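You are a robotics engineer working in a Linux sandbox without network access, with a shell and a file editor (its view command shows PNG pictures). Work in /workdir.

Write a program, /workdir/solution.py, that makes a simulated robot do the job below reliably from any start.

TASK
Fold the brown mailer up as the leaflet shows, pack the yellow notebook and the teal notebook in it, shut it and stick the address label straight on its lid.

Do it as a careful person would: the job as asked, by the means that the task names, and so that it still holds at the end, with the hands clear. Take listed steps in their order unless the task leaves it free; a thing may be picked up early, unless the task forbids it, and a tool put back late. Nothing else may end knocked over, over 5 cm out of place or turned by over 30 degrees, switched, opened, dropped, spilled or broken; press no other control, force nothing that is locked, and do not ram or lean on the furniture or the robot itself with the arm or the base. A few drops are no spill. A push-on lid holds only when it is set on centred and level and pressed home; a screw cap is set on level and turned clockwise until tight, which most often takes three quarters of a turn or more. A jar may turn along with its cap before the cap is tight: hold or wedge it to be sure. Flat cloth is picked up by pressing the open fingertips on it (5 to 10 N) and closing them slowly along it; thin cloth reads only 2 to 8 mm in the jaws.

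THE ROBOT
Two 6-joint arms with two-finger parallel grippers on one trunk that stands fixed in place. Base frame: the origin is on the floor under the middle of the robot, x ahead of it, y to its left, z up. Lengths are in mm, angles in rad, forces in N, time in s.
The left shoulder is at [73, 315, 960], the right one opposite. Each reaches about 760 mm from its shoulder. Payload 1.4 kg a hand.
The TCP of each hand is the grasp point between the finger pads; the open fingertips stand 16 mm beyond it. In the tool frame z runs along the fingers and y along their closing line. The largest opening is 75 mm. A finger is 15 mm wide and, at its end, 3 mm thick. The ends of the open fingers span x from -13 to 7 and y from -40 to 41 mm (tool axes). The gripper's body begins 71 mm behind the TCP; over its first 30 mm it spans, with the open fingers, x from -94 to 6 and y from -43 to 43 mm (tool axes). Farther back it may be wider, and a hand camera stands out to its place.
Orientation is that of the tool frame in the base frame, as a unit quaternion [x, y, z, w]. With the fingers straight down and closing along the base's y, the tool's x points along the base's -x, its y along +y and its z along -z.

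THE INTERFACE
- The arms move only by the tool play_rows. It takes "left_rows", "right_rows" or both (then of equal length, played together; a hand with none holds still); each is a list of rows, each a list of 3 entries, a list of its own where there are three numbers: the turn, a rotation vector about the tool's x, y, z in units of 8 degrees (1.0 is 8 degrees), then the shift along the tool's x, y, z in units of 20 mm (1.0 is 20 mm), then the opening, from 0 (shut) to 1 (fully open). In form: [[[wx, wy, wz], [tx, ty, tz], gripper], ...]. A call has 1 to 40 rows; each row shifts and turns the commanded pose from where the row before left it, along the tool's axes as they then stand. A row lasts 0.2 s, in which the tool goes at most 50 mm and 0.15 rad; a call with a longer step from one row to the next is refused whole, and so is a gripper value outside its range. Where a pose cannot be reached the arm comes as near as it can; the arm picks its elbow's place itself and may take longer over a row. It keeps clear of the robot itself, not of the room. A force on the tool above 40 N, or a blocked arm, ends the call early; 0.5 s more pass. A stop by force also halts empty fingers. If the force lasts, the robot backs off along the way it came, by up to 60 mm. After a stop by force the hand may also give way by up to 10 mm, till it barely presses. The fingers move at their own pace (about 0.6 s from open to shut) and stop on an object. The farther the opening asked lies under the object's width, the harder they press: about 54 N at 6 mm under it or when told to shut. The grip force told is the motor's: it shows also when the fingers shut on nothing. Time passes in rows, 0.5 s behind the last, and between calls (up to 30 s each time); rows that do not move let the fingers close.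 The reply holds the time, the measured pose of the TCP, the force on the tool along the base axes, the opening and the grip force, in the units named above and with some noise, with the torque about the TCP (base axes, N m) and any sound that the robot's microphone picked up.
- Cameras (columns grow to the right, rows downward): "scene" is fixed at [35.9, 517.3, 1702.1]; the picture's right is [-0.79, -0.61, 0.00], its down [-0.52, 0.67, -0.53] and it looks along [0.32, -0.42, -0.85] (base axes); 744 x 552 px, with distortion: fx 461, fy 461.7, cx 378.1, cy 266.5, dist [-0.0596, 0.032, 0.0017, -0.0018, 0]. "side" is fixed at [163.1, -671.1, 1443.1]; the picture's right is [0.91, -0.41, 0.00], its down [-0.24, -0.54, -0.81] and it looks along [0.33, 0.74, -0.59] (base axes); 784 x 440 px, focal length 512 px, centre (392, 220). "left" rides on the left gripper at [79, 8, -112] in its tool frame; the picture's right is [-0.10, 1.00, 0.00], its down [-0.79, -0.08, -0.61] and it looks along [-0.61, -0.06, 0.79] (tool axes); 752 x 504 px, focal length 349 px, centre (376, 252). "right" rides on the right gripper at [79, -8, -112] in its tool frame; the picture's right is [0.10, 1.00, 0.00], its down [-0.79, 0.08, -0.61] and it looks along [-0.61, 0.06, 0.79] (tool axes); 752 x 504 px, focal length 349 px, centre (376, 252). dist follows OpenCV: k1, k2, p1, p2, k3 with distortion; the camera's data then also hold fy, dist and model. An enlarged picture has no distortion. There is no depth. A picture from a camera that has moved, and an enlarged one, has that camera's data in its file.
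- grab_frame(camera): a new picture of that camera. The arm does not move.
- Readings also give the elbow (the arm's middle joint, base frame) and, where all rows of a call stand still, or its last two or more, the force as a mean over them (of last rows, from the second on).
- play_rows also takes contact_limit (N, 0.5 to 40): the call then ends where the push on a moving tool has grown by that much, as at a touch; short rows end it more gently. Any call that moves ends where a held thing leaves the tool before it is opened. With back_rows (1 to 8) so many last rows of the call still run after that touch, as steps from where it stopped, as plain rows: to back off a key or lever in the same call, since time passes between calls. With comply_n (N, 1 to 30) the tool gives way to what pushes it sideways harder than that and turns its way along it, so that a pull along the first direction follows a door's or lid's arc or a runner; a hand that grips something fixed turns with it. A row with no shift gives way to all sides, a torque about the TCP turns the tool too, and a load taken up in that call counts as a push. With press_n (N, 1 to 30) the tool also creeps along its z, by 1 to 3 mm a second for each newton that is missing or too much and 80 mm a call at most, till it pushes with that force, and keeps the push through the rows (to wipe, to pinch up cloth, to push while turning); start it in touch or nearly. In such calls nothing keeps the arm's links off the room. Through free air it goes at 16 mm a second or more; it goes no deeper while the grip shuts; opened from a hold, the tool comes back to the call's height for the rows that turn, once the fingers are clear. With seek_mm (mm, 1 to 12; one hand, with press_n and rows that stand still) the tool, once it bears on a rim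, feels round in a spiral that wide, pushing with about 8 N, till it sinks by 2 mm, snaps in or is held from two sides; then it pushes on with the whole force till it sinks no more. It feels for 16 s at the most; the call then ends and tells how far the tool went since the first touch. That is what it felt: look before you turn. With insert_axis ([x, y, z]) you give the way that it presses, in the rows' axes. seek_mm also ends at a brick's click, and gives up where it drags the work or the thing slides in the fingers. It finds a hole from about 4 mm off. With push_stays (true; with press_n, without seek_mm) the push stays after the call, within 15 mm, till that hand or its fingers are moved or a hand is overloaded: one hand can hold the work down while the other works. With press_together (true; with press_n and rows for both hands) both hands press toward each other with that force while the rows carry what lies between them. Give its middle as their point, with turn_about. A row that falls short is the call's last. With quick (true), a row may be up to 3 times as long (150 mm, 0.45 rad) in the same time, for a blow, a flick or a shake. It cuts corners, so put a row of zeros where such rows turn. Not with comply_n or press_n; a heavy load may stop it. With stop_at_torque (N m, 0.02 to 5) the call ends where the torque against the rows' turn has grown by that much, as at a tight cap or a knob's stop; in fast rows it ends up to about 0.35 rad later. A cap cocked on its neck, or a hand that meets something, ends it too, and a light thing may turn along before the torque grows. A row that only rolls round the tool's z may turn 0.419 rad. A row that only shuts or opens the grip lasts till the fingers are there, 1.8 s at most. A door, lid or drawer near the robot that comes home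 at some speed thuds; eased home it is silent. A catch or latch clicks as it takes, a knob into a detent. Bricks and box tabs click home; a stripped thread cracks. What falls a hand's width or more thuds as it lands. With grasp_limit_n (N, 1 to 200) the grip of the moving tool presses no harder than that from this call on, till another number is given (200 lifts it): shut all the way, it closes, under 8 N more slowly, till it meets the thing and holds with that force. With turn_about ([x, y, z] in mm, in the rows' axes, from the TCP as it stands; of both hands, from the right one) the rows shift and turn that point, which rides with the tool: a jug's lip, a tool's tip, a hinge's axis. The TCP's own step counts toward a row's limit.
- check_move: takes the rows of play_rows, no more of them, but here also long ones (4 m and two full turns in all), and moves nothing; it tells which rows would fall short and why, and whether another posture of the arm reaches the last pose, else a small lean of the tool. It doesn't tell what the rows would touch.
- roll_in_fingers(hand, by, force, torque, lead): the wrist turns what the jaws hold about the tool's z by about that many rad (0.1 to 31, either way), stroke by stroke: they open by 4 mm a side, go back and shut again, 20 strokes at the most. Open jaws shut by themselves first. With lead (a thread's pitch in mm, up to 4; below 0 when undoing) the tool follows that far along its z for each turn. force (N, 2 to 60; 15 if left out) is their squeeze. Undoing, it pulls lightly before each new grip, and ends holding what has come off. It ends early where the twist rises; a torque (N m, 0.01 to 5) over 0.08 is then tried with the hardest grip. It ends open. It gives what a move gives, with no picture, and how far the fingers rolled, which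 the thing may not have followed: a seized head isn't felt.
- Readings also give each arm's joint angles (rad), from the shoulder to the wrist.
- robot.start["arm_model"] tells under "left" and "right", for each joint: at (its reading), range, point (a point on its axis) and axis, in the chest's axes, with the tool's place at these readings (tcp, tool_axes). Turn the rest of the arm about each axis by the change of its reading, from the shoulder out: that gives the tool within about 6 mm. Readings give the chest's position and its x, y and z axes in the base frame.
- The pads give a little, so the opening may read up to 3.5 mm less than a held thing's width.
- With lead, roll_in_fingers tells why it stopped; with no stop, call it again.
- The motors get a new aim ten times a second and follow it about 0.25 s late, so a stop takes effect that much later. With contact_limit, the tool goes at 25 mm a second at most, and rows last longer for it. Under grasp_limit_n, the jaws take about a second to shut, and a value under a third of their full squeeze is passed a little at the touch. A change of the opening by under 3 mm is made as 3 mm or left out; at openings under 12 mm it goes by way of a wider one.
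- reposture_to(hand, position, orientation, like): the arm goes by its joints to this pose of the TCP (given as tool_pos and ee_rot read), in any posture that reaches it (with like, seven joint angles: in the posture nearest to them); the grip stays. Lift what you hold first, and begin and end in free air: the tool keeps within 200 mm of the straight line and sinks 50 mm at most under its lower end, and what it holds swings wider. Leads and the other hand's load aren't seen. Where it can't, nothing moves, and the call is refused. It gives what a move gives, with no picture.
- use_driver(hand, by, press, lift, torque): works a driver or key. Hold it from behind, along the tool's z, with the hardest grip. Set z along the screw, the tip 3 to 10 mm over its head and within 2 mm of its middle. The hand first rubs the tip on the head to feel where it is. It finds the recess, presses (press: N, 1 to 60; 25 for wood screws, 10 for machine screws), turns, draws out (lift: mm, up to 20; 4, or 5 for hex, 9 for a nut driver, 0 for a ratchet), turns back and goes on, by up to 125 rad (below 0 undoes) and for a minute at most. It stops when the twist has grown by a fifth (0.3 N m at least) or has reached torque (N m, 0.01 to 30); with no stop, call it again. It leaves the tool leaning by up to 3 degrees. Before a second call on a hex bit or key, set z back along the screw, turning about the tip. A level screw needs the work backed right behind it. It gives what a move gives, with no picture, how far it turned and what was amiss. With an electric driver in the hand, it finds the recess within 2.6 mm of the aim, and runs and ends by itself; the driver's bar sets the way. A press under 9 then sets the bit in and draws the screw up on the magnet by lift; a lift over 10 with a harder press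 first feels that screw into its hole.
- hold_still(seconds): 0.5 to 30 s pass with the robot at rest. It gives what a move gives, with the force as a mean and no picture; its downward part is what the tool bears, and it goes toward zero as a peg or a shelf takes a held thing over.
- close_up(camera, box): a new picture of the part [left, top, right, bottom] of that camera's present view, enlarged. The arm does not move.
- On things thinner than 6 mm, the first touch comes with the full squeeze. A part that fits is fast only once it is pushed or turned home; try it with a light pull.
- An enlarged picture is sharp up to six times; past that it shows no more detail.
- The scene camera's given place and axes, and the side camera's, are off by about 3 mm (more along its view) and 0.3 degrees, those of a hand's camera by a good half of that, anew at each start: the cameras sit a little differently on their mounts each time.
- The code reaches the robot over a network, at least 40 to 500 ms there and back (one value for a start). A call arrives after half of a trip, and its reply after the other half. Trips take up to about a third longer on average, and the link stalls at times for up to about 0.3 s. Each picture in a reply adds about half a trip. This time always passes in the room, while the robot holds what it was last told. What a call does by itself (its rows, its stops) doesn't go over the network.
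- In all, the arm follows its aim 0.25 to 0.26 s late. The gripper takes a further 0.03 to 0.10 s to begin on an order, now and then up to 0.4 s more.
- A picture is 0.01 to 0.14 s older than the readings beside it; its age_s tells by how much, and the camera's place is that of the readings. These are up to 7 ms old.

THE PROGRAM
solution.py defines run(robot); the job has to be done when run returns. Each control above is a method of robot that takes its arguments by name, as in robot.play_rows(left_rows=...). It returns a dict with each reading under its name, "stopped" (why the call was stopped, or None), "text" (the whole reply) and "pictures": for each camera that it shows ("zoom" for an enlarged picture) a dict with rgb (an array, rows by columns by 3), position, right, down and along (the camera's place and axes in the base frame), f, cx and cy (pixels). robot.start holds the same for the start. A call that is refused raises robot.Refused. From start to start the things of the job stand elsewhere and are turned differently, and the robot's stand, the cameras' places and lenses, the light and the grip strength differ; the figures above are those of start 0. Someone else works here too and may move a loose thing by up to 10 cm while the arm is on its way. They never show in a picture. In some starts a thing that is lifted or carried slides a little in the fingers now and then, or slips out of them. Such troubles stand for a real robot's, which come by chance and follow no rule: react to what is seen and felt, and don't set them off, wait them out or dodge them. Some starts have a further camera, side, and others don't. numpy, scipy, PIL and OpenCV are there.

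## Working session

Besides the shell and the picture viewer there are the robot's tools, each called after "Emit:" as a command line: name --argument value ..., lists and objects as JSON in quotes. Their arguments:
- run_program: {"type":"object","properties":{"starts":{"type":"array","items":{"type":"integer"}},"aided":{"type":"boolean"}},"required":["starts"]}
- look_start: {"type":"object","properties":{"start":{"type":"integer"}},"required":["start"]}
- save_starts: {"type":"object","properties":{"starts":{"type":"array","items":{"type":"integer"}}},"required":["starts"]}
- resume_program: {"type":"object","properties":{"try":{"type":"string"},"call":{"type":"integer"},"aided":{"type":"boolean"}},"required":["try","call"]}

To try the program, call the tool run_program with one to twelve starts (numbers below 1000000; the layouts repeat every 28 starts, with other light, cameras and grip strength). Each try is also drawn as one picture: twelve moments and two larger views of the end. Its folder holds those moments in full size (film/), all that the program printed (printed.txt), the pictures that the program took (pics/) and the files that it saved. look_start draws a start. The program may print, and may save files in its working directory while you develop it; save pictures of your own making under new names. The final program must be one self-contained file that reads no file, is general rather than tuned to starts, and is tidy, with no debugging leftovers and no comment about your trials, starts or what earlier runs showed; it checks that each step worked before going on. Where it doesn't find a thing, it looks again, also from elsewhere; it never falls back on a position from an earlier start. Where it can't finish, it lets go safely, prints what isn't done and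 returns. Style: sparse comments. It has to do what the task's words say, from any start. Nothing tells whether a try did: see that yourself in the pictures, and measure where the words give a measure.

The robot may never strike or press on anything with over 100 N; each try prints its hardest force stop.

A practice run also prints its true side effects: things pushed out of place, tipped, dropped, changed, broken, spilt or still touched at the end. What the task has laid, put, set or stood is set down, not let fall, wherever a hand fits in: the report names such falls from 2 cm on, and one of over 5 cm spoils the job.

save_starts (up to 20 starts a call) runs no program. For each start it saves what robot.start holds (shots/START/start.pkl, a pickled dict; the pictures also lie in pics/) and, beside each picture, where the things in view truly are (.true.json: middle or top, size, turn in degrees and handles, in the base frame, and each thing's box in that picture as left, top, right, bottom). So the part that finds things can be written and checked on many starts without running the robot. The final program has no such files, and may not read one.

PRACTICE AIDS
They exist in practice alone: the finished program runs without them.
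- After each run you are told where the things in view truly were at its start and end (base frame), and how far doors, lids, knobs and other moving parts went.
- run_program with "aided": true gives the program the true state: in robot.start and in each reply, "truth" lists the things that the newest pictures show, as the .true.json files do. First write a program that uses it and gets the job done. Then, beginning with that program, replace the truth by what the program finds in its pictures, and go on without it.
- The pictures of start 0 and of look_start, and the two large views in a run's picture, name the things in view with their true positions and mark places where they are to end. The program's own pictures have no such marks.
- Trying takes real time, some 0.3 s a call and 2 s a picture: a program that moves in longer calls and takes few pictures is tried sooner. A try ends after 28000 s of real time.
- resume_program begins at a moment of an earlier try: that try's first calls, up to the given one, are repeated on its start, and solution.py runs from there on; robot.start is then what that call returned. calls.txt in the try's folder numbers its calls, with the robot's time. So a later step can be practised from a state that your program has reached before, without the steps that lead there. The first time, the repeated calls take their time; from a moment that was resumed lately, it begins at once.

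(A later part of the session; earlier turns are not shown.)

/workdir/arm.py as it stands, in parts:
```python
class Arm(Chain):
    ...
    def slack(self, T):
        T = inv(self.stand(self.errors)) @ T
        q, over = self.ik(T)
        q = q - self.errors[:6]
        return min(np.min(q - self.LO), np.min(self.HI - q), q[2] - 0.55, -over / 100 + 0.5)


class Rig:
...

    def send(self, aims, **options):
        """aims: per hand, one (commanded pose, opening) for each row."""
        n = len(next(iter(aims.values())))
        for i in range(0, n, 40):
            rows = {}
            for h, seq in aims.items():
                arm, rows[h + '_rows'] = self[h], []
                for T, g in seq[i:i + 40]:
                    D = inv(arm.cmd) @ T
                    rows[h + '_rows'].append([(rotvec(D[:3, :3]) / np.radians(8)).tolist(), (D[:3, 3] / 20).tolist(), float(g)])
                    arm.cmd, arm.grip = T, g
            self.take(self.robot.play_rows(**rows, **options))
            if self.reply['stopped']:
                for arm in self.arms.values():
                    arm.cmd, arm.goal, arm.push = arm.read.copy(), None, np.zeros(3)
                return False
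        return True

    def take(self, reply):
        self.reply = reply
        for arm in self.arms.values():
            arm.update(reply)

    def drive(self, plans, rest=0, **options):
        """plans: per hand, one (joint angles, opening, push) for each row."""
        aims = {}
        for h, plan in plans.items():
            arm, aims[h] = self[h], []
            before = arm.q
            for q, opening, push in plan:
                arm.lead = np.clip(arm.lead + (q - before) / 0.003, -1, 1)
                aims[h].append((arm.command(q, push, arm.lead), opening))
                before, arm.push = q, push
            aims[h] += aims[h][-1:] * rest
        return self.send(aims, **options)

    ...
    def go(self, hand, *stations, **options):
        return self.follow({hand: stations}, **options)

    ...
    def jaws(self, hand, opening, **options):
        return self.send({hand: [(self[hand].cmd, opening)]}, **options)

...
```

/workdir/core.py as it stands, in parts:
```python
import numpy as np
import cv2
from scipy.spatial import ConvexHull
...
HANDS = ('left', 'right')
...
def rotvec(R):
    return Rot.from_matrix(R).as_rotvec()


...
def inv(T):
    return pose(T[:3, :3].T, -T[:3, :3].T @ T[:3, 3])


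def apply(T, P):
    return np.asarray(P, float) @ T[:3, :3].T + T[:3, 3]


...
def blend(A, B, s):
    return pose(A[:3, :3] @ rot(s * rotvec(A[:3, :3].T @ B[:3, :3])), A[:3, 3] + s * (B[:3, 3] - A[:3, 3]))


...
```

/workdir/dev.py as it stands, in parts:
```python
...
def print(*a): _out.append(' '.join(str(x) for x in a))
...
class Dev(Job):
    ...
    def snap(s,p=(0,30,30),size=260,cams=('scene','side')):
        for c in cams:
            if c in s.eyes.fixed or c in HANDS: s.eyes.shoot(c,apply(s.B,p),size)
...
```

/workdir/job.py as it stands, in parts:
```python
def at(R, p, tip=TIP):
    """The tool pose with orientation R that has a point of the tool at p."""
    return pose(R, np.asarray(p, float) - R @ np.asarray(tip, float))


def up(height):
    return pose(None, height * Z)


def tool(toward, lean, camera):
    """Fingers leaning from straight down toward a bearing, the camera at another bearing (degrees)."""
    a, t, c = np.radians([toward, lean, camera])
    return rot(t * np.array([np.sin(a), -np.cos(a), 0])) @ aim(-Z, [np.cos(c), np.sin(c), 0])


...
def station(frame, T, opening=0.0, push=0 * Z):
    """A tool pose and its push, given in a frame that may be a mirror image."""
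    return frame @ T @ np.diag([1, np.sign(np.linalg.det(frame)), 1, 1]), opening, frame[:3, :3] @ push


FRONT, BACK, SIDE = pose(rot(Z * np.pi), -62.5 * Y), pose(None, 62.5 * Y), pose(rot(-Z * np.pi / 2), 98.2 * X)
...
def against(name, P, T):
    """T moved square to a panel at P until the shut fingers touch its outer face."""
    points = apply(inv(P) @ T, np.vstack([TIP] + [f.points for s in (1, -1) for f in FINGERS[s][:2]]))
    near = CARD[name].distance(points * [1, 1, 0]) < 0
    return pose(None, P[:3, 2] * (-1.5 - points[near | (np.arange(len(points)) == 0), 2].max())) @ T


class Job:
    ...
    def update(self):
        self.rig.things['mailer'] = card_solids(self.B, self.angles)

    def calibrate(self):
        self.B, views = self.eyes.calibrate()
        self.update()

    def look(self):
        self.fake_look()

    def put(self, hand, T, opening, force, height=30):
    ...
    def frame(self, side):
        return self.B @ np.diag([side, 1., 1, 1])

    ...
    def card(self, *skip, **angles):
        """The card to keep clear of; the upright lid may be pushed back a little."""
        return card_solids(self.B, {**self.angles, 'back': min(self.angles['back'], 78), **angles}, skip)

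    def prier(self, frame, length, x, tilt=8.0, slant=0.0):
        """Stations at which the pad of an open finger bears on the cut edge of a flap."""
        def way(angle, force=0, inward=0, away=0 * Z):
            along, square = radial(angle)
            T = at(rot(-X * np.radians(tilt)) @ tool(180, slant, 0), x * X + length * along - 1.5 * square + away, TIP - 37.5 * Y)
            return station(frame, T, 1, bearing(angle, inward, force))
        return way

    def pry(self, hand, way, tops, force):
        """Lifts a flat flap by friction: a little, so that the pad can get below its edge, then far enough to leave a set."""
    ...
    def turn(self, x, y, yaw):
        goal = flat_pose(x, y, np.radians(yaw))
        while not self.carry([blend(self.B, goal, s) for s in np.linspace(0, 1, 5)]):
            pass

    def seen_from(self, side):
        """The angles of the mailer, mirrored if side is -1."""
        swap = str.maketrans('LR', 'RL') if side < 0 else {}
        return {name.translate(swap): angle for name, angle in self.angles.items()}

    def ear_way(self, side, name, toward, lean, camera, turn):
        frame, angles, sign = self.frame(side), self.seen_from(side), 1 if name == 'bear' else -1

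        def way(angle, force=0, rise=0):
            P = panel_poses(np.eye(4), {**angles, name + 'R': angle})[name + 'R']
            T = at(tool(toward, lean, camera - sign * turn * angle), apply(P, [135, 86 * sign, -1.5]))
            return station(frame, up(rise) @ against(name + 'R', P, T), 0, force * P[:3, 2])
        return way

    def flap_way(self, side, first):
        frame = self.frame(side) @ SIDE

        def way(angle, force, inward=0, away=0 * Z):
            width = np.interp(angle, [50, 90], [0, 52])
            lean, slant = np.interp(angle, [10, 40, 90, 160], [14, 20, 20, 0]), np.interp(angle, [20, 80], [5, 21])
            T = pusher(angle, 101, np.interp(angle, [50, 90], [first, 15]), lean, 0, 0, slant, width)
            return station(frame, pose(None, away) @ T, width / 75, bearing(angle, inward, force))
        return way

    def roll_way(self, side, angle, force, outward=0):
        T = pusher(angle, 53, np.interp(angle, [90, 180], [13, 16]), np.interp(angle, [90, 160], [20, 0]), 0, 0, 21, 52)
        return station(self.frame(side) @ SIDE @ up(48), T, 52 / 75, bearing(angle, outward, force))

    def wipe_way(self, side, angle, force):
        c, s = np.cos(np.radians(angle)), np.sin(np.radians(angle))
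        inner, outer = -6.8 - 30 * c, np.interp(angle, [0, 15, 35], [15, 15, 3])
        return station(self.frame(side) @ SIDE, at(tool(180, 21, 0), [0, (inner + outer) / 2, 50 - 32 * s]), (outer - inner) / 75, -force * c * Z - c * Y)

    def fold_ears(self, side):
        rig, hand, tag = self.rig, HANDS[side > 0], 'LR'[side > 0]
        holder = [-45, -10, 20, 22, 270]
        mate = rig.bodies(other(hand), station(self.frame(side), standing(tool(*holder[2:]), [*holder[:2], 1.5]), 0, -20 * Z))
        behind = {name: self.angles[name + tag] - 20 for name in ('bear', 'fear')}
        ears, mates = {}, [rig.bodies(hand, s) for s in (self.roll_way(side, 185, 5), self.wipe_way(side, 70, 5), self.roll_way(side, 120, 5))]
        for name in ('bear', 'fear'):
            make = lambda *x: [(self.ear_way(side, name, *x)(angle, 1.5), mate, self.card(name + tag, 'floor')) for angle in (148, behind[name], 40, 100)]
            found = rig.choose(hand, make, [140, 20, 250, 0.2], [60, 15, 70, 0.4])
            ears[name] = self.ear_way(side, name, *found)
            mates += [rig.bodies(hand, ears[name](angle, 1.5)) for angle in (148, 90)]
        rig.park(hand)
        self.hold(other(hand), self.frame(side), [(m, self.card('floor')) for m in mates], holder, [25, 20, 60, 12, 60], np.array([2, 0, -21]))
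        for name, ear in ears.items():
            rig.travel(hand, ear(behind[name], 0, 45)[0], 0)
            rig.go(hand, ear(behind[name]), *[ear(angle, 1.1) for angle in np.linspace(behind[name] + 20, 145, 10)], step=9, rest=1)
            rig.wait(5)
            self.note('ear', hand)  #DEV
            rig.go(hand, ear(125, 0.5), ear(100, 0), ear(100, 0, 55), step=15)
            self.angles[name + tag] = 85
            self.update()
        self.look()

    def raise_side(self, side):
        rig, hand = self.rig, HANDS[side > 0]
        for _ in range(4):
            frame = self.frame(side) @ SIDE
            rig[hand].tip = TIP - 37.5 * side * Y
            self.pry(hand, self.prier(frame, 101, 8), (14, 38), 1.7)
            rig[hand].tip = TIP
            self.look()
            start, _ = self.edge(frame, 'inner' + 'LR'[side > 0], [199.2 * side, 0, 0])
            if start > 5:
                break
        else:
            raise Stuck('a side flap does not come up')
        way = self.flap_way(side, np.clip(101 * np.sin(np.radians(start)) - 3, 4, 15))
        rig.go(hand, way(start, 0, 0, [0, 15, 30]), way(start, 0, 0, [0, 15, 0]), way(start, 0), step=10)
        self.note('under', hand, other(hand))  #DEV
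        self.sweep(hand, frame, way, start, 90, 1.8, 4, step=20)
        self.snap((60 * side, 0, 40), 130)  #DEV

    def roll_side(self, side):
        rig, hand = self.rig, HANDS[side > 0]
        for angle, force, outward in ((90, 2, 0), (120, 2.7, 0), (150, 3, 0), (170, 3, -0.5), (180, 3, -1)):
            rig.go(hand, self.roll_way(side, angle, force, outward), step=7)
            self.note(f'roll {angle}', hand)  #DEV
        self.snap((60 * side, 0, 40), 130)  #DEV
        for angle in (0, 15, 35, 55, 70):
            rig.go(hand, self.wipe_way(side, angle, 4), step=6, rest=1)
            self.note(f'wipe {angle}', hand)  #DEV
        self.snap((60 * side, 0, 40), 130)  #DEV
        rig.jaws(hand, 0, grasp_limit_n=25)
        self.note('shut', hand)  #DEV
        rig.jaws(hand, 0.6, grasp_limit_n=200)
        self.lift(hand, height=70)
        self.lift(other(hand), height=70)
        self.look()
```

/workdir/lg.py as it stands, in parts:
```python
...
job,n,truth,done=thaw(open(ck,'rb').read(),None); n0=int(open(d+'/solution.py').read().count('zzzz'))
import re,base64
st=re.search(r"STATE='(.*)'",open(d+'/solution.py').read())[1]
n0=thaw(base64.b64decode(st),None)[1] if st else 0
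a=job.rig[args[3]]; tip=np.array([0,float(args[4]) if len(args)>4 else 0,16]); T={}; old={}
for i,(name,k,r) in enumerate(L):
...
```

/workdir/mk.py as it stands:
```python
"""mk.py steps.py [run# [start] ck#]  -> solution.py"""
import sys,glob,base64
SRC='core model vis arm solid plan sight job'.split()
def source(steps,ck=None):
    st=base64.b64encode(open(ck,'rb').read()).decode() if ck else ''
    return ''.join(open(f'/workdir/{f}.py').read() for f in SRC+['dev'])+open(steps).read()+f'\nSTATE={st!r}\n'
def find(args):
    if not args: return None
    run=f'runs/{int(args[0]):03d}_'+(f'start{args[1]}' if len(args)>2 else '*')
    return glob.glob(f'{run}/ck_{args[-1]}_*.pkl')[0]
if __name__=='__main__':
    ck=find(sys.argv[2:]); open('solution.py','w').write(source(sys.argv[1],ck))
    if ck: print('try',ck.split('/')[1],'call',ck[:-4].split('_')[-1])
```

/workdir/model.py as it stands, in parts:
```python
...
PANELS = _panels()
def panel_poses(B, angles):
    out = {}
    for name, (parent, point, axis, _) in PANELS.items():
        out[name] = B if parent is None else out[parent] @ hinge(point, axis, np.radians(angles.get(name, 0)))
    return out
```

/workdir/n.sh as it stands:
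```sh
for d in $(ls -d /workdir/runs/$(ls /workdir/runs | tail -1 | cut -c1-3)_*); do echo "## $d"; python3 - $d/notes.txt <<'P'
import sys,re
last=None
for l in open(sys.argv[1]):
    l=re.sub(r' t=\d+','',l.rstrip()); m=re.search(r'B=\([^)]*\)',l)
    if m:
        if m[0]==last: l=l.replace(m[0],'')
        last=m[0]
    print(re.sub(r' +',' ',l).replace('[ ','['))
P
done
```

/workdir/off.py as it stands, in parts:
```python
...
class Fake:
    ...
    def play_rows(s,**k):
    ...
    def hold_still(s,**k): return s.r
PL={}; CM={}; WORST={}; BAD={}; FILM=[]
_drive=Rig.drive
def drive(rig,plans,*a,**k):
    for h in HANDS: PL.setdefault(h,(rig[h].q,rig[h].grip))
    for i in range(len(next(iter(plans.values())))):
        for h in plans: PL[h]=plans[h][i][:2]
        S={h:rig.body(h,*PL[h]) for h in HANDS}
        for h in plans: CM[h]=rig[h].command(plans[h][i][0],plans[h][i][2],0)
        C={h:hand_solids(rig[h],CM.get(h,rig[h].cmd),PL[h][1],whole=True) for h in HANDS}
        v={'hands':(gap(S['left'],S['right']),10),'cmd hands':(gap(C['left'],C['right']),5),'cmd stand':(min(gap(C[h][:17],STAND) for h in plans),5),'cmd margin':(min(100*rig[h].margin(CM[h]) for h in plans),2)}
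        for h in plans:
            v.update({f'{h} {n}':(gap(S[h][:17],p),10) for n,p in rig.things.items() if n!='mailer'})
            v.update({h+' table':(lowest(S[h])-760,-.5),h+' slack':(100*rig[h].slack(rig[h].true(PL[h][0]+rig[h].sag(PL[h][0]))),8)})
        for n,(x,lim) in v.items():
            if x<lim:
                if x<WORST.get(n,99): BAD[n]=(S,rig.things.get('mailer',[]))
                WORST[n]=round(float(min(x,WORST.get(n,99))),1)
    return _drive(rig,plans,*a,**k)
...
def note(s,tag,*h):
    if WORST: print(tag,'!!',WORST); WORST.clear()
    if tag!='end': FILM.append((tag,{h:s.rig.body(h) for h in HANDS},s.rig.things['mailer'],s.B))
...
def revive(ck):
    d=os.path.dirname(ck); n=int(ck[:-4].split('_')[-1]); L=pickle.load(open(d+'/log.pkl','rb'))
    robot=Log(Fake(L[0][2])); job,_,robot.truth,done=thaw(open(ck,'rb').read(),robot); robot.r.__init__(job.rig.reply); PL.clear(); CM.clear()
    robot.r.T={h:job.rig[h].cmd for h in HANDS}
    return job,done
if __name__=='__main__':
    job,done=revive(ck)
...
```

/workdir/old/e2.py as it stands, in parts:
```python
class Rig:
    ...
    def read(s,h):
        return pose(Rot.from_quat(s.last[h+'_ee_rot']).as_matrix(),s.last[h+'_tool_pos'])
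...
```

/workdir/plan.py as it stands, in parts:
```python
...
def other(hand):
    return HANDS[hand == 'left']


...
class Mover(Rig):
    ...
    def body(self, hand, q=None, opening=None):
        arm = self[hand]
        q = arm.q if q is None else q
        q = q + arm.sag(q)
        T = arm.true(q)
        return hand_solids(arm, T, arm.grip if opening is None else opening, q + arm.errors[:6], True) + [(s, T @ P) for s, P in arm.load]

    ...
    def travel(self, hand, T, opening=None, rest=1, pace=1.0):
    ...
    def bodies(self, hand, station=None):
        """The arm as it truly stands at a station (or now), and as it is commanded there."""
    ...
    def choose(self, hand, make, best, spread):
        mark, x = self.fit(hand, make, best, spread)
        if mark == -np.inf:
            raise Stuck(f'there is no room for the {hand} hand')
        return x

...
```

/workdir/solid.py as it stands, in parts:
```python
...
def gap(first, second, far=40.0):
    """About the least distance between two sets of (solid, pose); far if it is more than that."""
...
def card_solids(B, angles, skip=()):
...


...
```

View /workdir/start0/pics/000_scene.png

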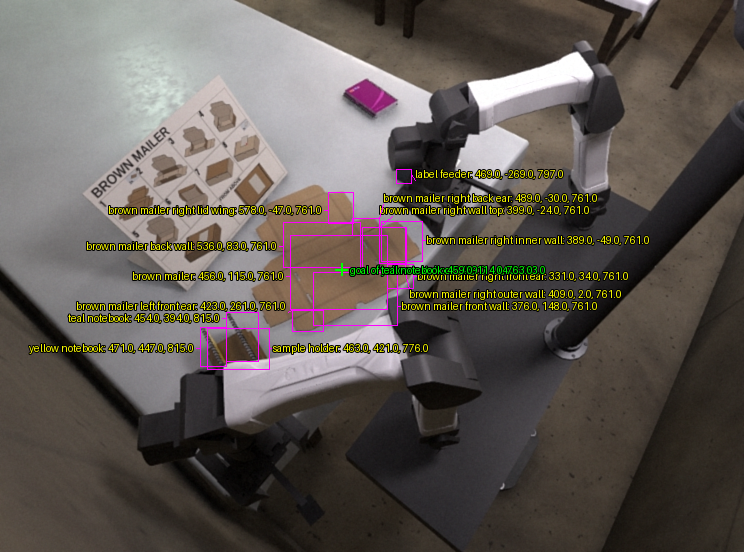

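```bash
cd /workdir && python - <<'E'
import re
s=open('arm.py').read()
a=s.index('    def send('); b=s.index('    def take(')
s=s[:a]+'''    def send(self, aims, **options):
        """aims: per hand, one (commanded pose, opening) for each row. False if the move was stopped."""
        while all(aims.values()):
            rows = {}
            for h, seq in aims.items():
                arm, rows[h + '_rows'] = self[h], []
                for T, g in seq[:40]:
                    D = inv(arm.cmd) @ T
                    rows[h + '_rows'].append([(rotvec(D[:3, :3]) / np.radians(8)).tolist(), (D[:3, 3] / 20).tolist(), float(g)])
                    arm.cmd, arm.grip = T, g
            self.take(self.robot.play_rows(**rows, **options))
            stop = self.reply['stopped']
            if not stop:
                aims = {h: seq[40:] for h, seq in aims.items()}
                continue
            row = re.search(r'row (\\d+)', stop)
            if row and 'left the tool' in stop and not any(arm.load for arm in self.arms.values()):
                aims = self.resumed({h: seq[min(int(row[1]), len(seq)) - 1:] for h, seq in aims.items()})
                continue
            for arm in self.arms.values():
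                arm.cmd, arm.goal, arm.push = arm.read.copy(), None, np.zeros(3)
            return False
        return True

    def resumed(self, rest):
        """A stop sets both hands' commands to where they are; these aims lead back and go on."""
        count, steps = len(next(iter(rest.values()))), 1
        rest = {h: rest.get(h, [(arm.cmd, arm.grip)] * count) for h, arm in self.arms.items()}
        for h, arm in self.arms.items():
            arm.cmd = arm.read.copy()
            D = inv(arm.cmd) @ rest[h][0][0]
            steps = max(steps, int(max(np.linalg.norm(D[:3, 3]) / 25, np.linalg.norm(rotvec(D[:3, :3])) / 0.1)) + 1)
        return {h: [(blend(self[h].cmd, seq[0][0], k / steps), seq[0][1]) for k in range(1, steps)] + seq for h, seq in rest.items()}

'''+s[b:]
open('arm.py','w').write(s)
s=open('core.py').read()
s=s.replace('import numpy as np\n','import re\n\nimport numpy as np\n',1); open('core.py','w').write(s)

s=open('job.py').read()
a=s.index('    def ear_way('); b=s.index('    def flap_way(')
s=s[:a]+'''    def touch(self, side, name, point, R, force=0, rise=0, **angles):
        """The station at which shut fingers push on the outer face of a panel."""
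        P = panel_poses(np.eye(4), {**self.seen_from(side), **angles})[name]
        T = against(name, P, at(R, apply(P, [*point, -1.5])))
        return station(self.frame(side), up(rise) @ T, 0, force * P[:3, 2])

    def ear_way(self, side, name, toward, lean, camera, turn):
        sign = 1 if name == 'bear' else -1
        return lambda angle, *push: self.touch(side, name + 'R', (135, 86 * sign), tool(toward, lean, camera - sign * turn * angle), *push, **{name + 'R': angle})

'''+s[b:]
a=s.index('    def raise_side(')
s=s[:a]+'''    def straighten(self, side):
        """Pushes the long walls upright, so that their ears don't stand in the way of the side wall."""
        rig, hand, now = self.rig, HANDS[side > 0], self.angles
        mate = rig.bodies(other(hand))
        for name, point, before, after, force, toward in (
                ('front', (62, -99), dict(front=now['front'] - 16), dict(front=91), 3.5, 90),
                ('tuck', (55, 262), dict(back=now['back'] - 5), dict(back=92, lid=now['lid'] + 8), 0.8, 230)):
            way = lambda R, *push, **angles: self.touch(side, name, point, R, *push, **angles)
            make = lambda *x: [(way(tool(*x), force, **angles), mate, card_solids(self.B, {**now, **angles}, [name])) for angles in (after, before)]
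            R = tool(*rig.choose(hand, make, [toward, 12, 240], [70, 12, 80]))
            rig.travel(hand, way(R, 0, 30, **before)[0], 0)
            rig.go(hand, way(R, **before), way(R, force, **after), step=7, rest=4)
            self.note('straight', hand)  #DEV
            rig.go(hand, way(R, **before), way(R, 0, 30, **before), step=10)
        self.look()

'''+s[a:]
s=s.replace("self.pry(hand, self.prier(frame, 101, 8), (14, 38), 1.7)","self.pry(hand, self.prier(frame, 101, 36, 8, 5), (14, 38), 1.7)")
a=s.index("        rig.jaws(hand, 0, grasp_limit_n=25)")
s=s[:a]+'''        rig.jaws(hand, 0, grasp_limit_n=25)
        self.note('shut', hand)  #DEV
        for force in (6, 10, 15):
            T, _, push = self.wipe_way(side, 90, 0)
            rig.go(hand, (T, 0, -force * Z), rest=3)
            self.note(f'down {force}', hand)  #DEV
        self.snap((60 * side, 0, 40), 130)  #DEV
        rig.go(hand, (T, 0, 0 * Z))
        rig.jaws(hand, 1, grasp_limit_n=200)
        self.note('open', hand)  #DEV
'''
open('job.py','w').write(s)
E
cat > st.py <<'E'
STEPS=['calibrate','fake_survey','sides','pry_front','fold_back','fold_front','turn(400,35,-90)','fold_ears(1)','straighten(1)','raise_side(1)','roll_side(1)']
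FAKE=[{'back':85,'front':87},{'outerR':12},{'outerR':90,'topR':90,'innerR':90,'front':85,'back':85,'fearR':90,'bearR':90},{},{'outerL':12},{}]
E
F=0:6 V='[(-20,20),(-90,89)]' python off.py st.py 52 8
```

```text
fit right [ 92.2   2.8 259.8] 20.0
fit right [160.   21.7 192.7] 20.0
straight !! {'right slack': -5.3, 'cmd margin': 2.0}
end !! {'right slack': -5.3, 'cmd margin': 2.0}
== straighten(1) 1.6s cpu, t=421
pried !! {'right slack': -0.9, 'right table': -1.0}
pried !! {'right table': -1.0}
== raise_side(1) 0.9s cpu, t=459
== roll_side(1) 0.2s cpu, t=479
```

```bash
cd /workdir && python - <<'E'
s=open('job.py').read()
s=s.replace('''            make = lambda *x: [(way(tool(*x), force, **angles), mate, card_solids(self.B, {**now, **angles}, [name])) for angles in (after, before)]
            R = tool(*rig.choose(hand, make, [toward, 12, 240], [70, 12, 80]))
''','''            moments = ((0, 30, before), (force, 0, after), (0, 0, before))
            make = lambda *x: [(way(tool(*x), *push, **angles), mate, card_solids(self.B, {**now, **angles}, [name])) for *push, angles in moments]
            R = tool(*rig.choose(hand, make, [toward, 20, 240], [70, 20, 80]))
''').replace("dict(back=92, lid=now['lid'] + 8), 0.8, 230)","dict(back=92, lid=now['lid'] + 8), 0.8, 90)")
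open('job.py','w').write(s)
E
F=0:6 V='[(-20,20),(-90,89)]' python off.py st.py 52 8
```

```text
fit right [106.8  10.  223.9] 20.0
fit right [116.8  33.3 217.2] 20.0
== straighten(1) 1.0s cpu, t=418
pried !! {'right table': -1.0}
pried !! {'right table': -1.0}
== raise_side(1) 0.7s cpu, t=455
== roll_side(1) 0.1s cpu, t=475
```

View /workdir/v/a.jpg

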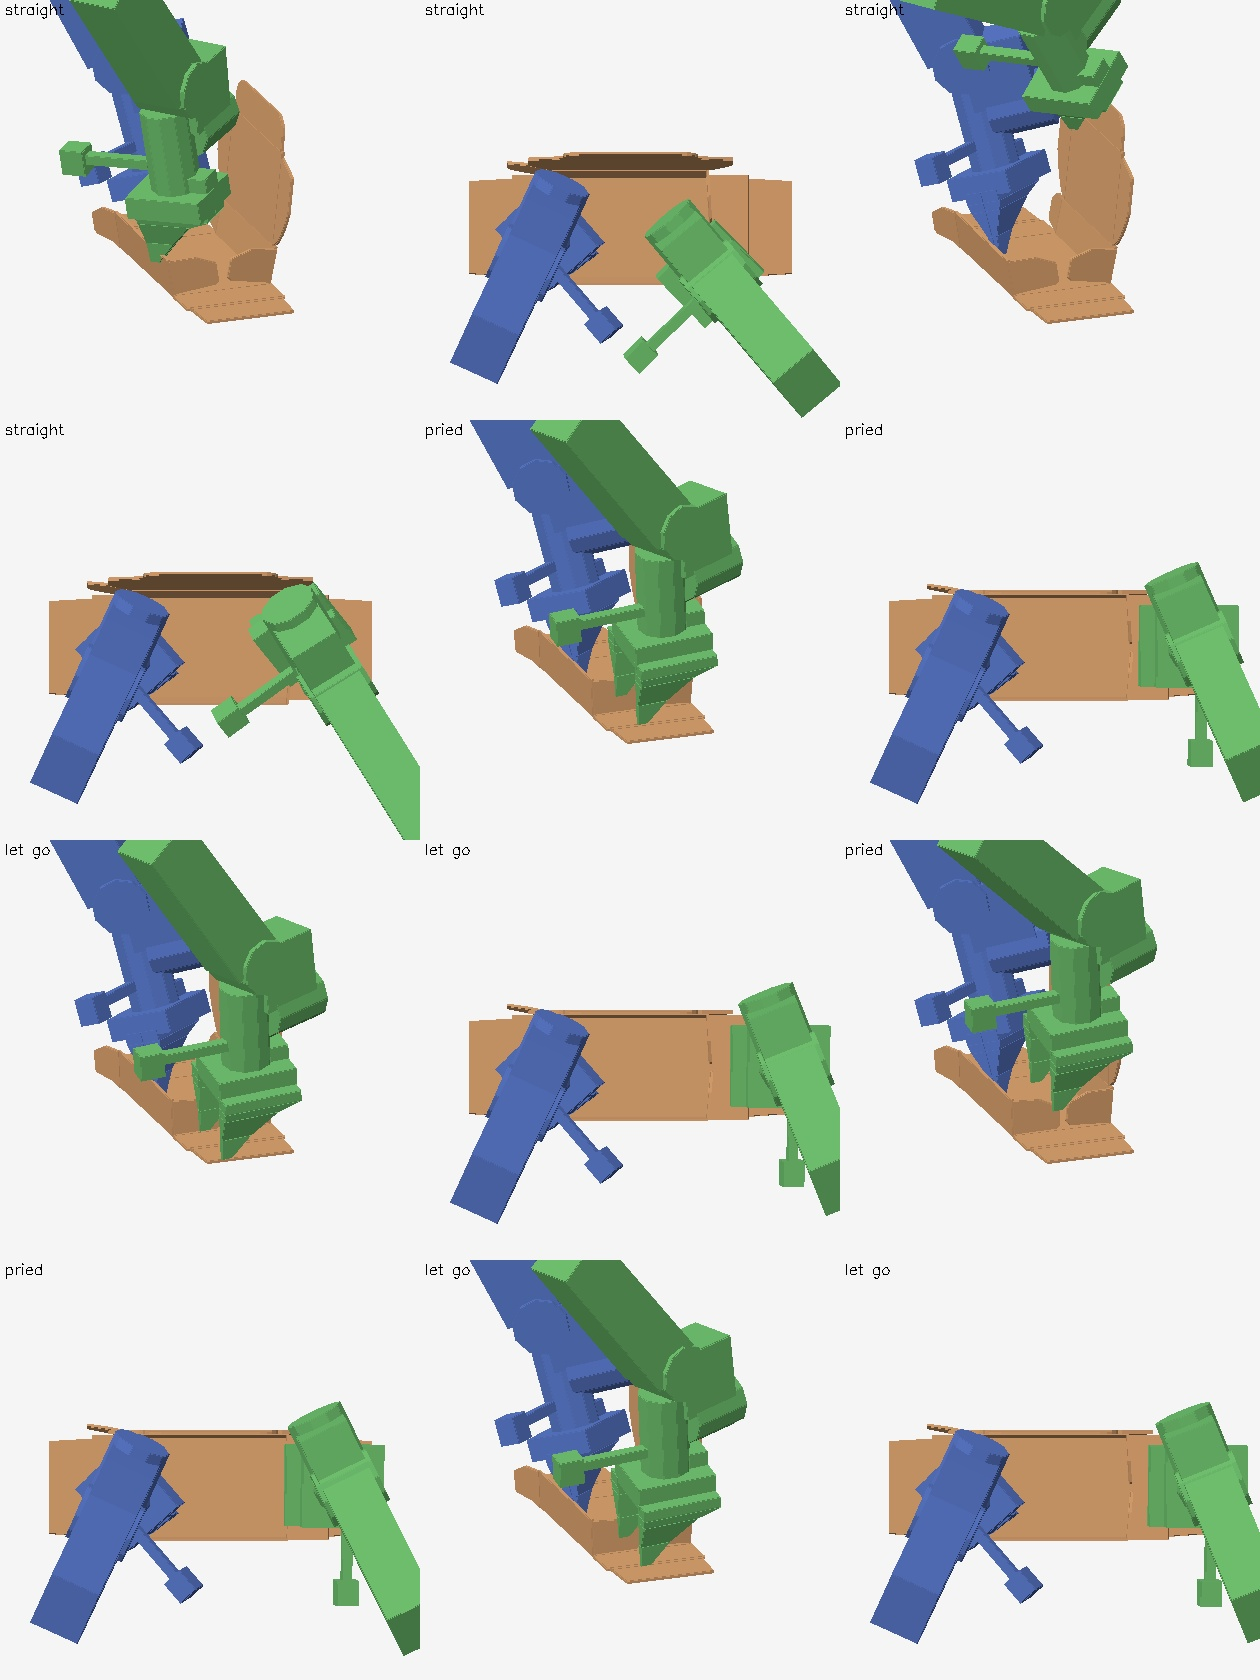

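```bash
cd /workdir && python mk.py st.py 52 8
```

```text
try 052_start19 call 168
```

```bash
cd /workdir && cat > q.py <<'E'
from off import *
job,done=revive(mk.find(['52','8']))
r=job.rig
for a in (dict(),dict(back=86),dict(back=92,lid=13),dict(back=92,lid=20)):
    print(a,gap(r.body('left'),card_solids(job.B,{**job.angles,**a},['floor'])))
print(job.angles)
E
python q.py
```

```text
{} 9.424646735058317
{'back': 86} -2.631761962433302
{'back': 92, 'lid': 13} -22.106812167447828
{'back': 92, 'lid': 20} -15.520080709022551
{'front': 80.9, 'back': 78.8, 'lid': 5.4, 'tuck': 0.9, 'fearR': 84.5, 'bearR': 86.3, 'outerR': 0.1, 'topR': -0.0, 'innerR': -0.0, 'wingR': -0.0, 'fearL': -11.8, 'bearL': -11.4, 'outerL': 0.0, 'topL': -0.0, 'innerL': -0.0, 'wingL': 0.0}
```

```bash
cd /workdir && python - <<'E'
s=open('job.py').read()
s=s.replace("holder = [-45, -10, 20, 22, 270]","holder = [-45, -15, 50, 28, 290]")
s=s.replace("[(m, self.card('floor')) for m in mates], holder,","[(m, self.card('floor', back=92, lid=self.angles['lid'] + 8)) for m in mates], holder,")
open('job.py','w').write(s)
s=open('off.py').read()
s=s.replace("        for n,(x,lim) in v.items():","        if JOB and JOB[0].angles['back']>60: v.update({h+' lid':(gap(S[h][:17],card_solids(JOB[0].B,JOB[0].angles,[k for k in PANELS if k not in ('lid','tuck','wingL','wingR')])),3) for h in plans})\n        for n,(x,lim) in v.items():")
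s=s.replace("PL={}; CM={};","JOB=[]; PL={}; CM={};").replace("    return job,done\n","    JOB[:]=[job]; return job,done\n")
open('off.py','w').write(s)
E
cat > st.py <<'E'
STEPS=['calibrate','fake_survey','sides','pry_front','fold_back','fold_front','turn(400,35,-90)','fold_ears(1)','straighten(1)','raise_side(1)','roll_side(1)']
FAKE=[{},{'back':86,'front':87},{'outerR':12},{'outerR':90,'topR':90,'innerR':90,'front':85,'back':85,'fearR':90,'bearR':90},{},{'outerL':12},{}]
E
python off.py st.py 52 7
```

```text
fit right [136.6  28.6 203.9   0.1] 20.0
fit right [118.1  13.6 222.6   0.2] 20.0
fit left [-62.2 -28.5  -9.6  29.1 330.6] 20.0
ear !! {'left lid': 0.2}
ear !! {'right lid': -0.5}
end !! {'right lid': 0.1}
== fold_ears(1) 5.3s cpu, t=371
fit right [ 54.6   9.5 267.2] 20.0
fit right [107.7  32.9 226. ] 20.0
straight !! {'right lid': -2.6}
end !! {'right lid': -2.6}
== straighten(1) 0.9s cpu, t=396
pried !! {'right lid': 2.7, 'right table': -1.0}
let go !! {'right lid': 2.7}
pried !! {'right lid': 2.5, 'right table': -1.0}
let go !! {'right lid': 2.8}
under !! {'right lid': 2.3}
== raise_side(1) 3.5s cpu, t=434
roll 120 !! {'right lid': -0.2}
roll 150 !! {'right lid': -0.0}
roll 170 !! {'right lid': 0.6}
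roll 180 !! {'right lid': 0.9}
wipe 0 !! {'right lid': 0.4}
wipe 15 !! {'right lid': -4.0}
wipe 35 !! {'right lid': -10.9}
wipe 55 !! {'right lid': -13.9}
wipe 70 !! {'right lid': -14.0}
down 6 !! {'right lid': -13.4}
down 10 !! {'right lid': -13.0}
down 15 !! {'right lid': -13.0}
open !! {'right lid': -13.0}
== roll_side(1) 0.2s cpu, t=454
```

```bash
cd /workdir && cat > q.py <<'E'
from off import *
job,done=revive(mk.find(['52','8']))
r=job.rig; job.angles.update(back=88,lid=5)
card=card_solids(job.B,job.angles,[k for k in PANELS if k not in ('lid','tuck','wingL','wingR')])
names=['f']*8+['palm','drum','rack','cam','bar','w1','w2','w3','fore']
for slant in (21,27,33,40):
  for x in (0,12,24):
    for depth in (20,):
        st=station(job.frame(1)@SIDE,at(tool(180,slant,0),[x,-3,depth]),0.15,-10*Z)
        b=r.bodies('right',st)[0]
        print(slant,x,{n:round(gap([p],card)) for n,p in zip(names,b) if gap([p],card)<15},round(100*r['right'].slack(st[0])))
E
python q.py
```

```text
21 0 {'f': -1, 'palm': -1, 'rack': 6, 'w1': -18} 102
21 12 {'f': 9, 'palm': 9, 'w1': -9} 104
21 24 {'f': 6, 'w1': 0} 105
27 0 {'f': 7, 'palm': 9, 'w1': -2} 117
27 12 {'f': 5, 'w1': 6} 112
27 24 {'f': 8, 'w1': 14} 108
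33 0 {'f': 15, 'w1': 12} 106
33 12 {'f': 8} 102
33 24 {'f': 14} 97
40 0 {'f': 14} 94
40 12 {'f': 12} 90
40 24 {} 87
```

```bash
cd /workdir && python - <<'E'
s=open('job.py').read()
s=s.replace("np.interp(angle, [20, 80], [5, 21])","np.interp(angle, [10, 70], [12, 33])")
s=s.replace("lean, 0, 0, slant, width)","lean, 0, np.interp(angle, [10, 80], [30, 4]), slant, width)")
s=s.replace("np.interp(angle, [90, 160], [20, 0]), 0, 0, 21, 52)","np.interp(angle, [90, 160], [20, 0]), 0, 4, 33, 52)")
s=s.replace("at(tool(180, 21, 0), [0, (inner + outer) / 2, 50 - 32 * s])","at(tool(180, 33, 0), [4, (inner + outer) / 2, 52 - 32 * s])")
s=s.replace("self.prier(frame, 101, 36, 8, 5)","self.prier(frame, 101, 40, 8, 8)")
s=s.replace("[(m, self.card('floor', back=92, lid=self.angles['lid'] + 8)) for m in mates]","[(m, self.card('floor') + self.card('floor', back=92, lid=self.angles['lid'] + 8)) for m in mates]")
s=s.replace("self.card(name + tag, 'floor')) for angle in (148,","self.card(name + tag, 'floor', back=self.angles['back'])) for angle in (148,")
open('job.py','w').write(s)
E
python off.py st.py 52 7
```

```text
fit right [126.4  32.7 197.7  -0. ] 20.0
fit right [136.7  21.6 302.8   0. ] 20.0
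fit left [-70.  -29.3   8.4  27.9 314.3] 20.0
ear !! {'left lid': 1.1, 'right lid': 2.8}
== fold_ears(1) 6.1s cpu, t=373
fit right [ 93.5  23.5 213.4] 20.0
fit right [ 92.9  29.4 209.8] 20.0
straight !! {'right lid': -2.5}
end !! {'right lid': -2.2}
== straighten(1) 2.1s cpu, t=400
pried !! {'right table': -1.3}
pried !! {'right table': -1.3}
under !! {'right feeder': 2.8}
== raise_side(1) 3.2s cpu, t=439
== roll_side(1) 0.2s cpu, t=459
```

```bash
cd /workdir && python mk.py st.py 52 7
```

```text
try 052_start19 call 154
```

Emit:
resume_program --try "052_start19" --call 154 --aided true

```text
start 19: the program ran to its end; ended at 489 s after 71 calls; force stops 0; side effects: sampler is still touched; picture: runs/053_start19/film.png
truly, at the start (base frame, mm): brown mailer middle [400.0, 119.0, 761.0], turned 163.0 degrees; yellow notebook middle [401.0, 386.0, 815.0], turned 180.0 degrees; brown mailer inside top [399.0, 116.0, 763.0], turned 163.0 degrees; teal notebook middle [405.0, 330.0, 815.0], turned 180.0 degrees; address label middle [278.0, -277.0, 835.0], turned -113.0 degrees; brown mailer right front ear middle [309.0, 237.0, 761.0], turned to -0.0 degrees (shut 90.0, open 0.0); brown mailer right lid wing middle [249.0, -16.0, 761.0], turned to 0.0 degrees (shut 90.0, open 0.0); brown mailer right back ear middle [258.0, 74.0, 761.0], turned to 0.0 degrees (shut 90.0, open 0.0); brown mailer right outer wall middle [283.0, 156.0, 761.0], turned to 0.0 degrees (shut 90.0, open 0.0); brown mailer lid middle [349.0, -44.0, 761.0], turned to -0.0 degrees (shut 90.0, open 0.0); brown mailer right wall top middle [257.0, 164.0, 761.0], turned to 0.0 degrees (shut 90.0, open 0.0); brown mailer right inner wall middle [232.0, 172.0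, 761.0], turned to 0.0 degrees (shut 90.0, open 0.0); brown mailer back wall middle [374.0, 37.0, 761.0], turned to -0.0 degrees (shut 90.0, open 0.0); brown mailer front wall middle [426.0, 202.0, 761.0], turned to 0.0 degrees (shut 90.0, open 0.0); sample holder middle [403.0, 358.0, 776.0], turned -85.0 degrees; brown mailer tuck flap middle [325.0, -122.0, 761.0], turned to -0.0 degrees (shut 90.0, open 0.0)
truly, at the end (base frame, mm): brown mailer middle [407.0, 43.0, 761.0], turned -85.0 degrees; yellow notebook middle [401.0, 386.0, 815.0], turned 180.0 degrees; brown mailer inside top [411.0, 44.0, 763.0], turned -85.0 degrees; teal notebook middle [405.0, 330.0, 815.0], turned 180.0 degrees; address label middle [278.0, -277.0, 835.0], turned -113.0 degrees; brown mailer right outer wall middle [417.0, -79.0, 761.0], turned to -0.0 degrees (shut 90.0, open 0.0); brown mailer right front ear middle [349.0, -84.0, 783.0], turned to 3.3 degrees (shut 90.0, open 0.0); brown mailer left outer wall middle [397.0, 165.0, 762.0], turned to 1.1 degrees (shut 90.0, open 0.0); brown mailer left front ear middle [323.0, 159.0, 781.0], turned to -8.7 degrees (shut 90.0, open 0.0); brown mailer right inner wall middle [420.0, -110.0, 786.0], turned to 85.0 degrees (shut 90.0, open 0.0); brown mailer right back ear middle [452.0, -50.0, 786.0], turned to 87.0 degrees (shut 90.0, open 0.0); brown mailer right wall top middle [420.0, -106.0, 762.0], turned to 3.4 degrees (shut 90.0, open 0.0); brown mailer left wall top middle [394.0, 193.0, 762.0], turned to -0.0 degrees (shut 90.0, open 0.0); brown mailer front wall middle [336.0, 37.0, 784.0], turned to 69.7 degrees (shut 90.0, open 0.0); brown mailer left inner wall middle [392.0, 219.0, 763.0], turned to -0.0 degrees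 (shut 90.0, open 0.0); brown mailer left back ear middle [466.0, 170.0, 784.0], turned to -11.3 degrees (shut 90.0, open 0.0)
truly, parts that move: brown mailer right front ear turns from 90 (shut) to 0 (open) degrees: -0 at the start, -26.7 to 20.4 on the way, 3.3 at the end; brown mailer right lid wing turns from 90 (shut) to 0 (open) degrees: 0 at the start, 0 to 0 on the way, -0 at the end; brown mailer right back ear turns from 90 (shut) to 0 (open) degrees: 0 at the start, -25.2 to 148.8 on the way, 87 at the end; brown mailer right outer wall turns from 90 (shut) to 0 (open) degrees: 0 at the start, -4.7 to 2.4 on the way, -0 at the end; brown mailer lid turns from 90 (shut) to 0 (open) degrees: -0 at the start, -0 to 17.9 on the way, 6.7 at the end; brown mailer right wall top turns from 90 (shut) to 0 (open) degrees: 0 at the start, 0 to 15.9 on the way, 3.4 at the end; brown mailer right inner wall turns from 90 (shut) to 0 (open) degrees: 0 at the start, 0 to 154.3 on the way, 85 at the end; brown mailer back wall turns from 90 (shut) to 0 (open) degrees: -0 at the start, -0 to 145.1 on the way, 86.4 at the end
```

```bash
cd /workdir && sh n.sh
```

```text
## /workdir/runs/053_start19
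== fold_ears(1)
fit right [126.4 32.7 197.7 -0. ] 20.0
fit right [136.7 21.6 302.8 0. ] 20.0
fit left [-70. -29.3 8.4 27.9 314.3] 20.0
ear #160 B=(401.2,35.0,-90.2) bearR=149 back=79 |r e=[-0.7 5.8 2. ] F=[-1.3 1.2 -2.1] w=0
ear #164 B=(401.9,35.6,-90.0 z763 t1) fearR=20 bearR=87 outerR=-5 topR=4 front=107 |r e=[62.8 -20.4 0.2] F=[-10.3 1.1 -8.8] w=0
done 64s #168 B=(402.9,36.3,-89.3) fearR=5 outerR=0 topR=1 front=87 outerL=1
== straighten(1)
fit right [110.9 6.1 218.2] 20.0
straight #170 B=(403.0,36.2,-89.3) front=106 |r e=[-3.1 16.2 2.5] F=[0. 1.3 0.6] w=0
fit right [90.4 34. 214.4] 20.0
straight #173 B=(403.1,36.0,-89.2) lid=14 back=92 front=87 |r e=[0.5 0.1 -2. ] F=[0.4 -1. 0.4] w=0
done 30s #177 lid=7 back=87
== raise_side(1)
pried #181 B=(403.7,36.0,-89.3) outerR=2 topR=11 innerR=11 front=84 |r e=[-1.5 -1.5 0.8] F=[-6.9 0.4 -0.6] w=75
let go #182 outerR=1 topR=1 innerR=1
pried #185 innerR=14 front=80 |r e=[-20.9 5.9 4.1] F=[-0. -0.2 0.5] w=75
let go #186 
under #190 B=(403.6,36.0,-89.3) topR=2 |r e=[3.2 -0. 1. ] F=[-1. 0.3 -2. ] w=0 |l e=[-2.4 -3. -3.9] F=[1.8 0.2 -22.5] w=0
sweep 28 lag 2 rho 95/94 R 1.8 #191 B=(403.7,36.0,-89.3) outerR=2 topR=13 innerR=34
sweep 46 lag 7 rho 93/92 R 2.1 #192 B=(403.7,36.0,-89.3 z765 t2) fearR=6 topR=16 innerR=48 front=77
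sweep 60 lag 16 rho 98/91 R 3.4 #193 B=(404.7,36.7,-88.8 z766 t2) topR=10 innerR=60 outerL=2
sweep 63 lag 18 rho 98/91 R 4.0 #194 B=(405.9,37.6,-88.2 z767 t3) topR=9 innerR=65 front=78
sweep 65 lag 19 rho 98/91 R 4.0 #195 B=(406.2,37.7,-87.9 z767 t3) outerR=1 innerR=68
sweep 67 lag 20 rho 98/90 R 4.0 #196 B=(406.9,38.5,-87.6 z767 t3) innerR=69 front=80 fearL=-11 outerL=3
sweep 67 lag 19 rho 98/90 R 4.0 #197 B=(407.2,38.6,-87.2 z768 t4) fearR=5 outerR=0
sweep 68 lag 20 rho 98/90 R 4.0 #198 innerR=71 front=80
sweep 68 lag 20 rho 99/90 R 4.0 #199 B=(407.4,38.6,-87.2 z768 t4)
done 59s #202 B=(407.7,38.7,-87.0 z768 t4) outerR=-1 innerR=73 front=82
== roll_side(1)
roll 90 #203 B=(411.8,42.0,-84.8 z766 t3) topR=7 innerR=75 front=76 fearL=-9 |r e=[54.7 -5.9 -19.9] F=[-11.2 0.1 -0.1] w=51
roll 120 #204 B=(411.8,42.6,-84.7 z764 t1) fearR=6 front=69 outerL=1 |r e=[72.6 -6.5 -18.9] F=[-13.2 -2.1 1.5] w=51
roll 150 #205 B=(410.9,42.7,-85.2) fearR=8 outerR=0 innerR=76 front=62 |r e=[84.2 -9.5 -9.9] F=[-13.9 -2.5 -1.2] w=51
roll 170 #206 innerR=78 front=61 fearL=-8 |r e=[87.5 -8.8 1.8] F=[-13.5 -0.6 -7.1] w=51
roll 180 #207 topR=5 innerR=80 front=60 |r e=[87.1 -8.7 8. ] F=[-13.2 0.8 -11.1] w=51
wipe 0 #210 topR=3 innerR=83 front=57 fearL=-7 |r e=[89. -9.3 5.6] F=[-13.3 0.1 -10.4] w=51
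wipe 15 #211 topR=1 innerR=85 front=56 |r e=[88. -9.3 13.4] F=[-12.3 2.5 -15.5] w=50
wipe 35 #212 fearR=3 topR=14 innerR=137 front=70 fearL=-9 |r e=[10.6 -7.4 -7. ] F=[-2. 0.5 -3.5] w=35
wipe 55 #213 innerR=150 |r e=[4.2 -7.2 -6.2] F=[-0.6 0.1 -0.5] w=27
wipe 70 #214 topR=12 innerR=154 |r e=[1.5 -5.2 -3.3] F=[-0. 0.2 0. ] w=20
shut #217 topR=3 innerR=85 |r e=[0.3 -3.1 -2.6] F=[0.3 -0.3 0.8] w=0
down 6 #218 |r e=[8.2 -15.5 -13.6] F=[0.2 -0.4 -0.4] w=0
down 10 #219 |r e=[7.9 -16.3 -13.9] F=[0.5 -0.7 -3.8] w=0
down 15 #220 |r e=[9.3 -17.3 -15.4] F=[0.4 -0.4 -11. ] w=0
open #224 |r e=[-2.5 2.8 2.9] F=[0. 0.1 -1. ] w=74
done 35s #225 
```

```bash
cd /workdir && python - <<'E'
s=open('job.py').read()
s=s.replace("found = rig.choose(hand, make, [140, 20, 250, 0.2], [60, 15, 70, 0.4])","found = rig.choose(hand, make, [135, 28, 212, 0.1] if name == 'bear' else [130, 22, 208, 0.3], [25, 9, 16, 0.2])")
s=s.replace("""            self.update()
        self.look()

    def straighten""","""            self.update()
        self.look()
        assert min(self.angles['fear' + tag], self.angles['bear' + tag]) > 75  #DEV

    def straighten""")
s=s.replace("        self.snap((60 * side, 0, 40), 130)  #DEV\n\n    def roll_side","        self.snap((60 * side, 0, 40), 130)  #DEV\n        assert self.now()['outer' + 'LR'[side > 0]] > 70 or 'Fake' in str(rig.robot.r)  #DEV\n\n    def roll_side")
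open('job.py','w').write(s)
E
python off.py st.py 52 7 && python mk.py st.py 52 7
```

```text
fit right [126.5  33.2 205.7   0.1] 20.0
fit right [114.4  17.7 219.3   0.2] 20.0
fit left [-70.  -22.   13.   28.1 316.2] 19.0
== fold_ears(1) 6.3s cpu, t=373
fit right [126.9  11.2 252.4] 20.0
fit right [ 90.4  34.  214.4] 20.0
straight !! {'right lid': -2.6}
end !! {'right lid': -2.6}
== straighten(1) 0.8s cpu, t=396
pried !! {'right table': -1.3}
pried !! {'right table': -1.3}
under !! {'right feeder': 2.8}
== raise_side(1) 1.4s cpu, t=435
== roll_side(1) 0.2s cpu, t=456
try 052_start19 call 154
```

Emit:
resume_program --try "052_start19" --call 154 --aided true

```text
start 19: the program ran to its end; ended at 485 s after 67 calls; force stops 0; side effects: sampler is still touched; picture: runs/054_start19/film.png
truly, at the start (base frame, mm): brown mailer middle [400.0, 119.0, 761.0], turned 163.0 degrees; yellow notebook middle [401.0, 386.0, 815.0], turned 180.0 degrees; brown mailer inside top [399.0, 116.0, 763.0], turned 163.0 degrees; teal notebook middle [405.0, 330.0, 815.0], turned 180.0 degrees; address label middle [278.0, -277.0, 835.0], turned -113.0 degrees; brown mailer right front ear middle [309.0, 237.0, 761.0], turned to -0.0 degrees (shut 90.0, open 0.0); brown mailer right lid wing middle [249.0, -16.0, 761.0], turned to 0.0 degrees (shut 90.0, open 0.0); brown mailer right back ear middle [258.0, 74.0, 761.0], turned to 0.0 degrees (shut 90.0, open 0.0); brown mailer right outer wall middle [283.0, 156.0, 761.0], turned to 0.0 degrees (shut 90.0, open 0.0); brown mailer lid middle [349.0, -44.0, 761.0], turned to -0.0 degrees (shut 90.0, open 0.0); brown mailer right wall top middle [257.0, 164.0, 761.0], turned to 0.0 degrees (shut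 90.0, open 0.0); brown mailer right inner wall middle [232.0, 172.0, 761.0], turned to 0.0 degrees (shut 90.0, open 0.0); brown mailer back wall middle [374.0, 37.0, 761.0], turned to -0.0 degrees (shut 90.0, open 0.0); brown mailer front wall middle [426.0, 202.0, 761.0], turned to 0.0 degrees (shut 90.0, open 0.0); sample holder middle [403.0, 358.0, 776.0], turned -85.0 degrees; brown mailer tuck flap middle [325.0, -122.0, 761.0], turned to -0.0 degrees (shut 90.0, open 0.0)
truly, at the end (base frame, mm): brown mailer middle [401.0, 35.0, 761.0], turned -88.0 degrees; yellow notebook middle [401.0, 386.0, 815.0], turned 180.0 degrees; brown mailer inside top [405.0, 35.0, 763.0], turned -88.0 degrees; teal notebook middle [405.0, 330.0, 815.0], turned 180.0 degrees; address label middle [278.0, -277.0, 835.0], turned -113.0 degrees; brown mailer right front ear middle [367.0, -63.0, 786.0], turned to 86.3 degrees (shut 90.0, open 0.0); brown mailer right outer wall middle [404.0, -78.0, 781.0], turned to 52.2 degrees (shut 90.0, open 0.0); brown mailer right inner wall middle [404.0, -71.0, 820.0], turned to 34.2 degrees (shut 90.0, open 0.0); brown mailer right wall top middle [405.0, -91.0, 803.0], turned to 57.1 degrees (shut 90.0, open 0.0); brown mailer right back ear middle [440.0, -60.0, 786.0], turned to 86.7 degrees (shut 90.0, open 0.0); brown mailer left outer wall middle [398.0, 157.0, 762.0], turned to 0.1 degrees (shut 90.0, open 0.0); brown mailer left front ear middle [328.0, 155.0, 784.0], turned to -11.8 degrees (shut 90.0, open 0.0); brown mailer left wall top middle [397.0, 185.0, 762.0], turned to -0.0 degrees (shut 90.0, open 0.0); brown mailer front wall middle [337.0, 33.0, 785.0], turned to 86.4 degrees (shut 90.0, open 0.0); brown mailer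 left inner wall middle [396.0, 212.0, 762.0], turned to -0.0 degrees (shut 90.0, open 0.0); brown mailer left back ear middle [467.0, 159.0, 784.0], turned to -11.3 degrees (shut 90.0, open 0.0)
truly, parts that move: brown mailer right front ear turns from 90 (shut) to 0 (open) degrees: -0 at the start, -11.8 to 147.5 on the way, 86.3 at the end; brown mailer right lid wing turns from 90 (shut) to 0 (open) degrees: 0 at the start, 0 to 0 on the way, -0 at the end; brown mailer right back ear turns from 90 (shut) to 0 (open) degrees: 0 at the start, -11.4 to 148.1 on the way, 86.7 at the end; brown mailer right outer wall turns from 90 (shut) to 0 (open) degrees: 0 at the start, 0 to 90.5 on the way, 52.2 at the end; brown mailer lid turns from 90 (shut) to 0 (open) degrees: -0 at the start, -0 to 14.7 on the way, 6.7 at the end; brown mailer right wall top turns from 90 (shut) to 0 (open) degrees: 0 at the start, 0 to 98.8 on the way, 57.1 at the end; brown mailer right inner wall turns from 90 (shut) to 0 (open) degrees: 0 at the start, 0 to 61.7 on the way, 34.2 at the end; brown mailer back wall turns from 90 (shut) to 0 (open) degrees: -0 at the start, -0 to 92.2 on the way, 86.9 at the end
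```

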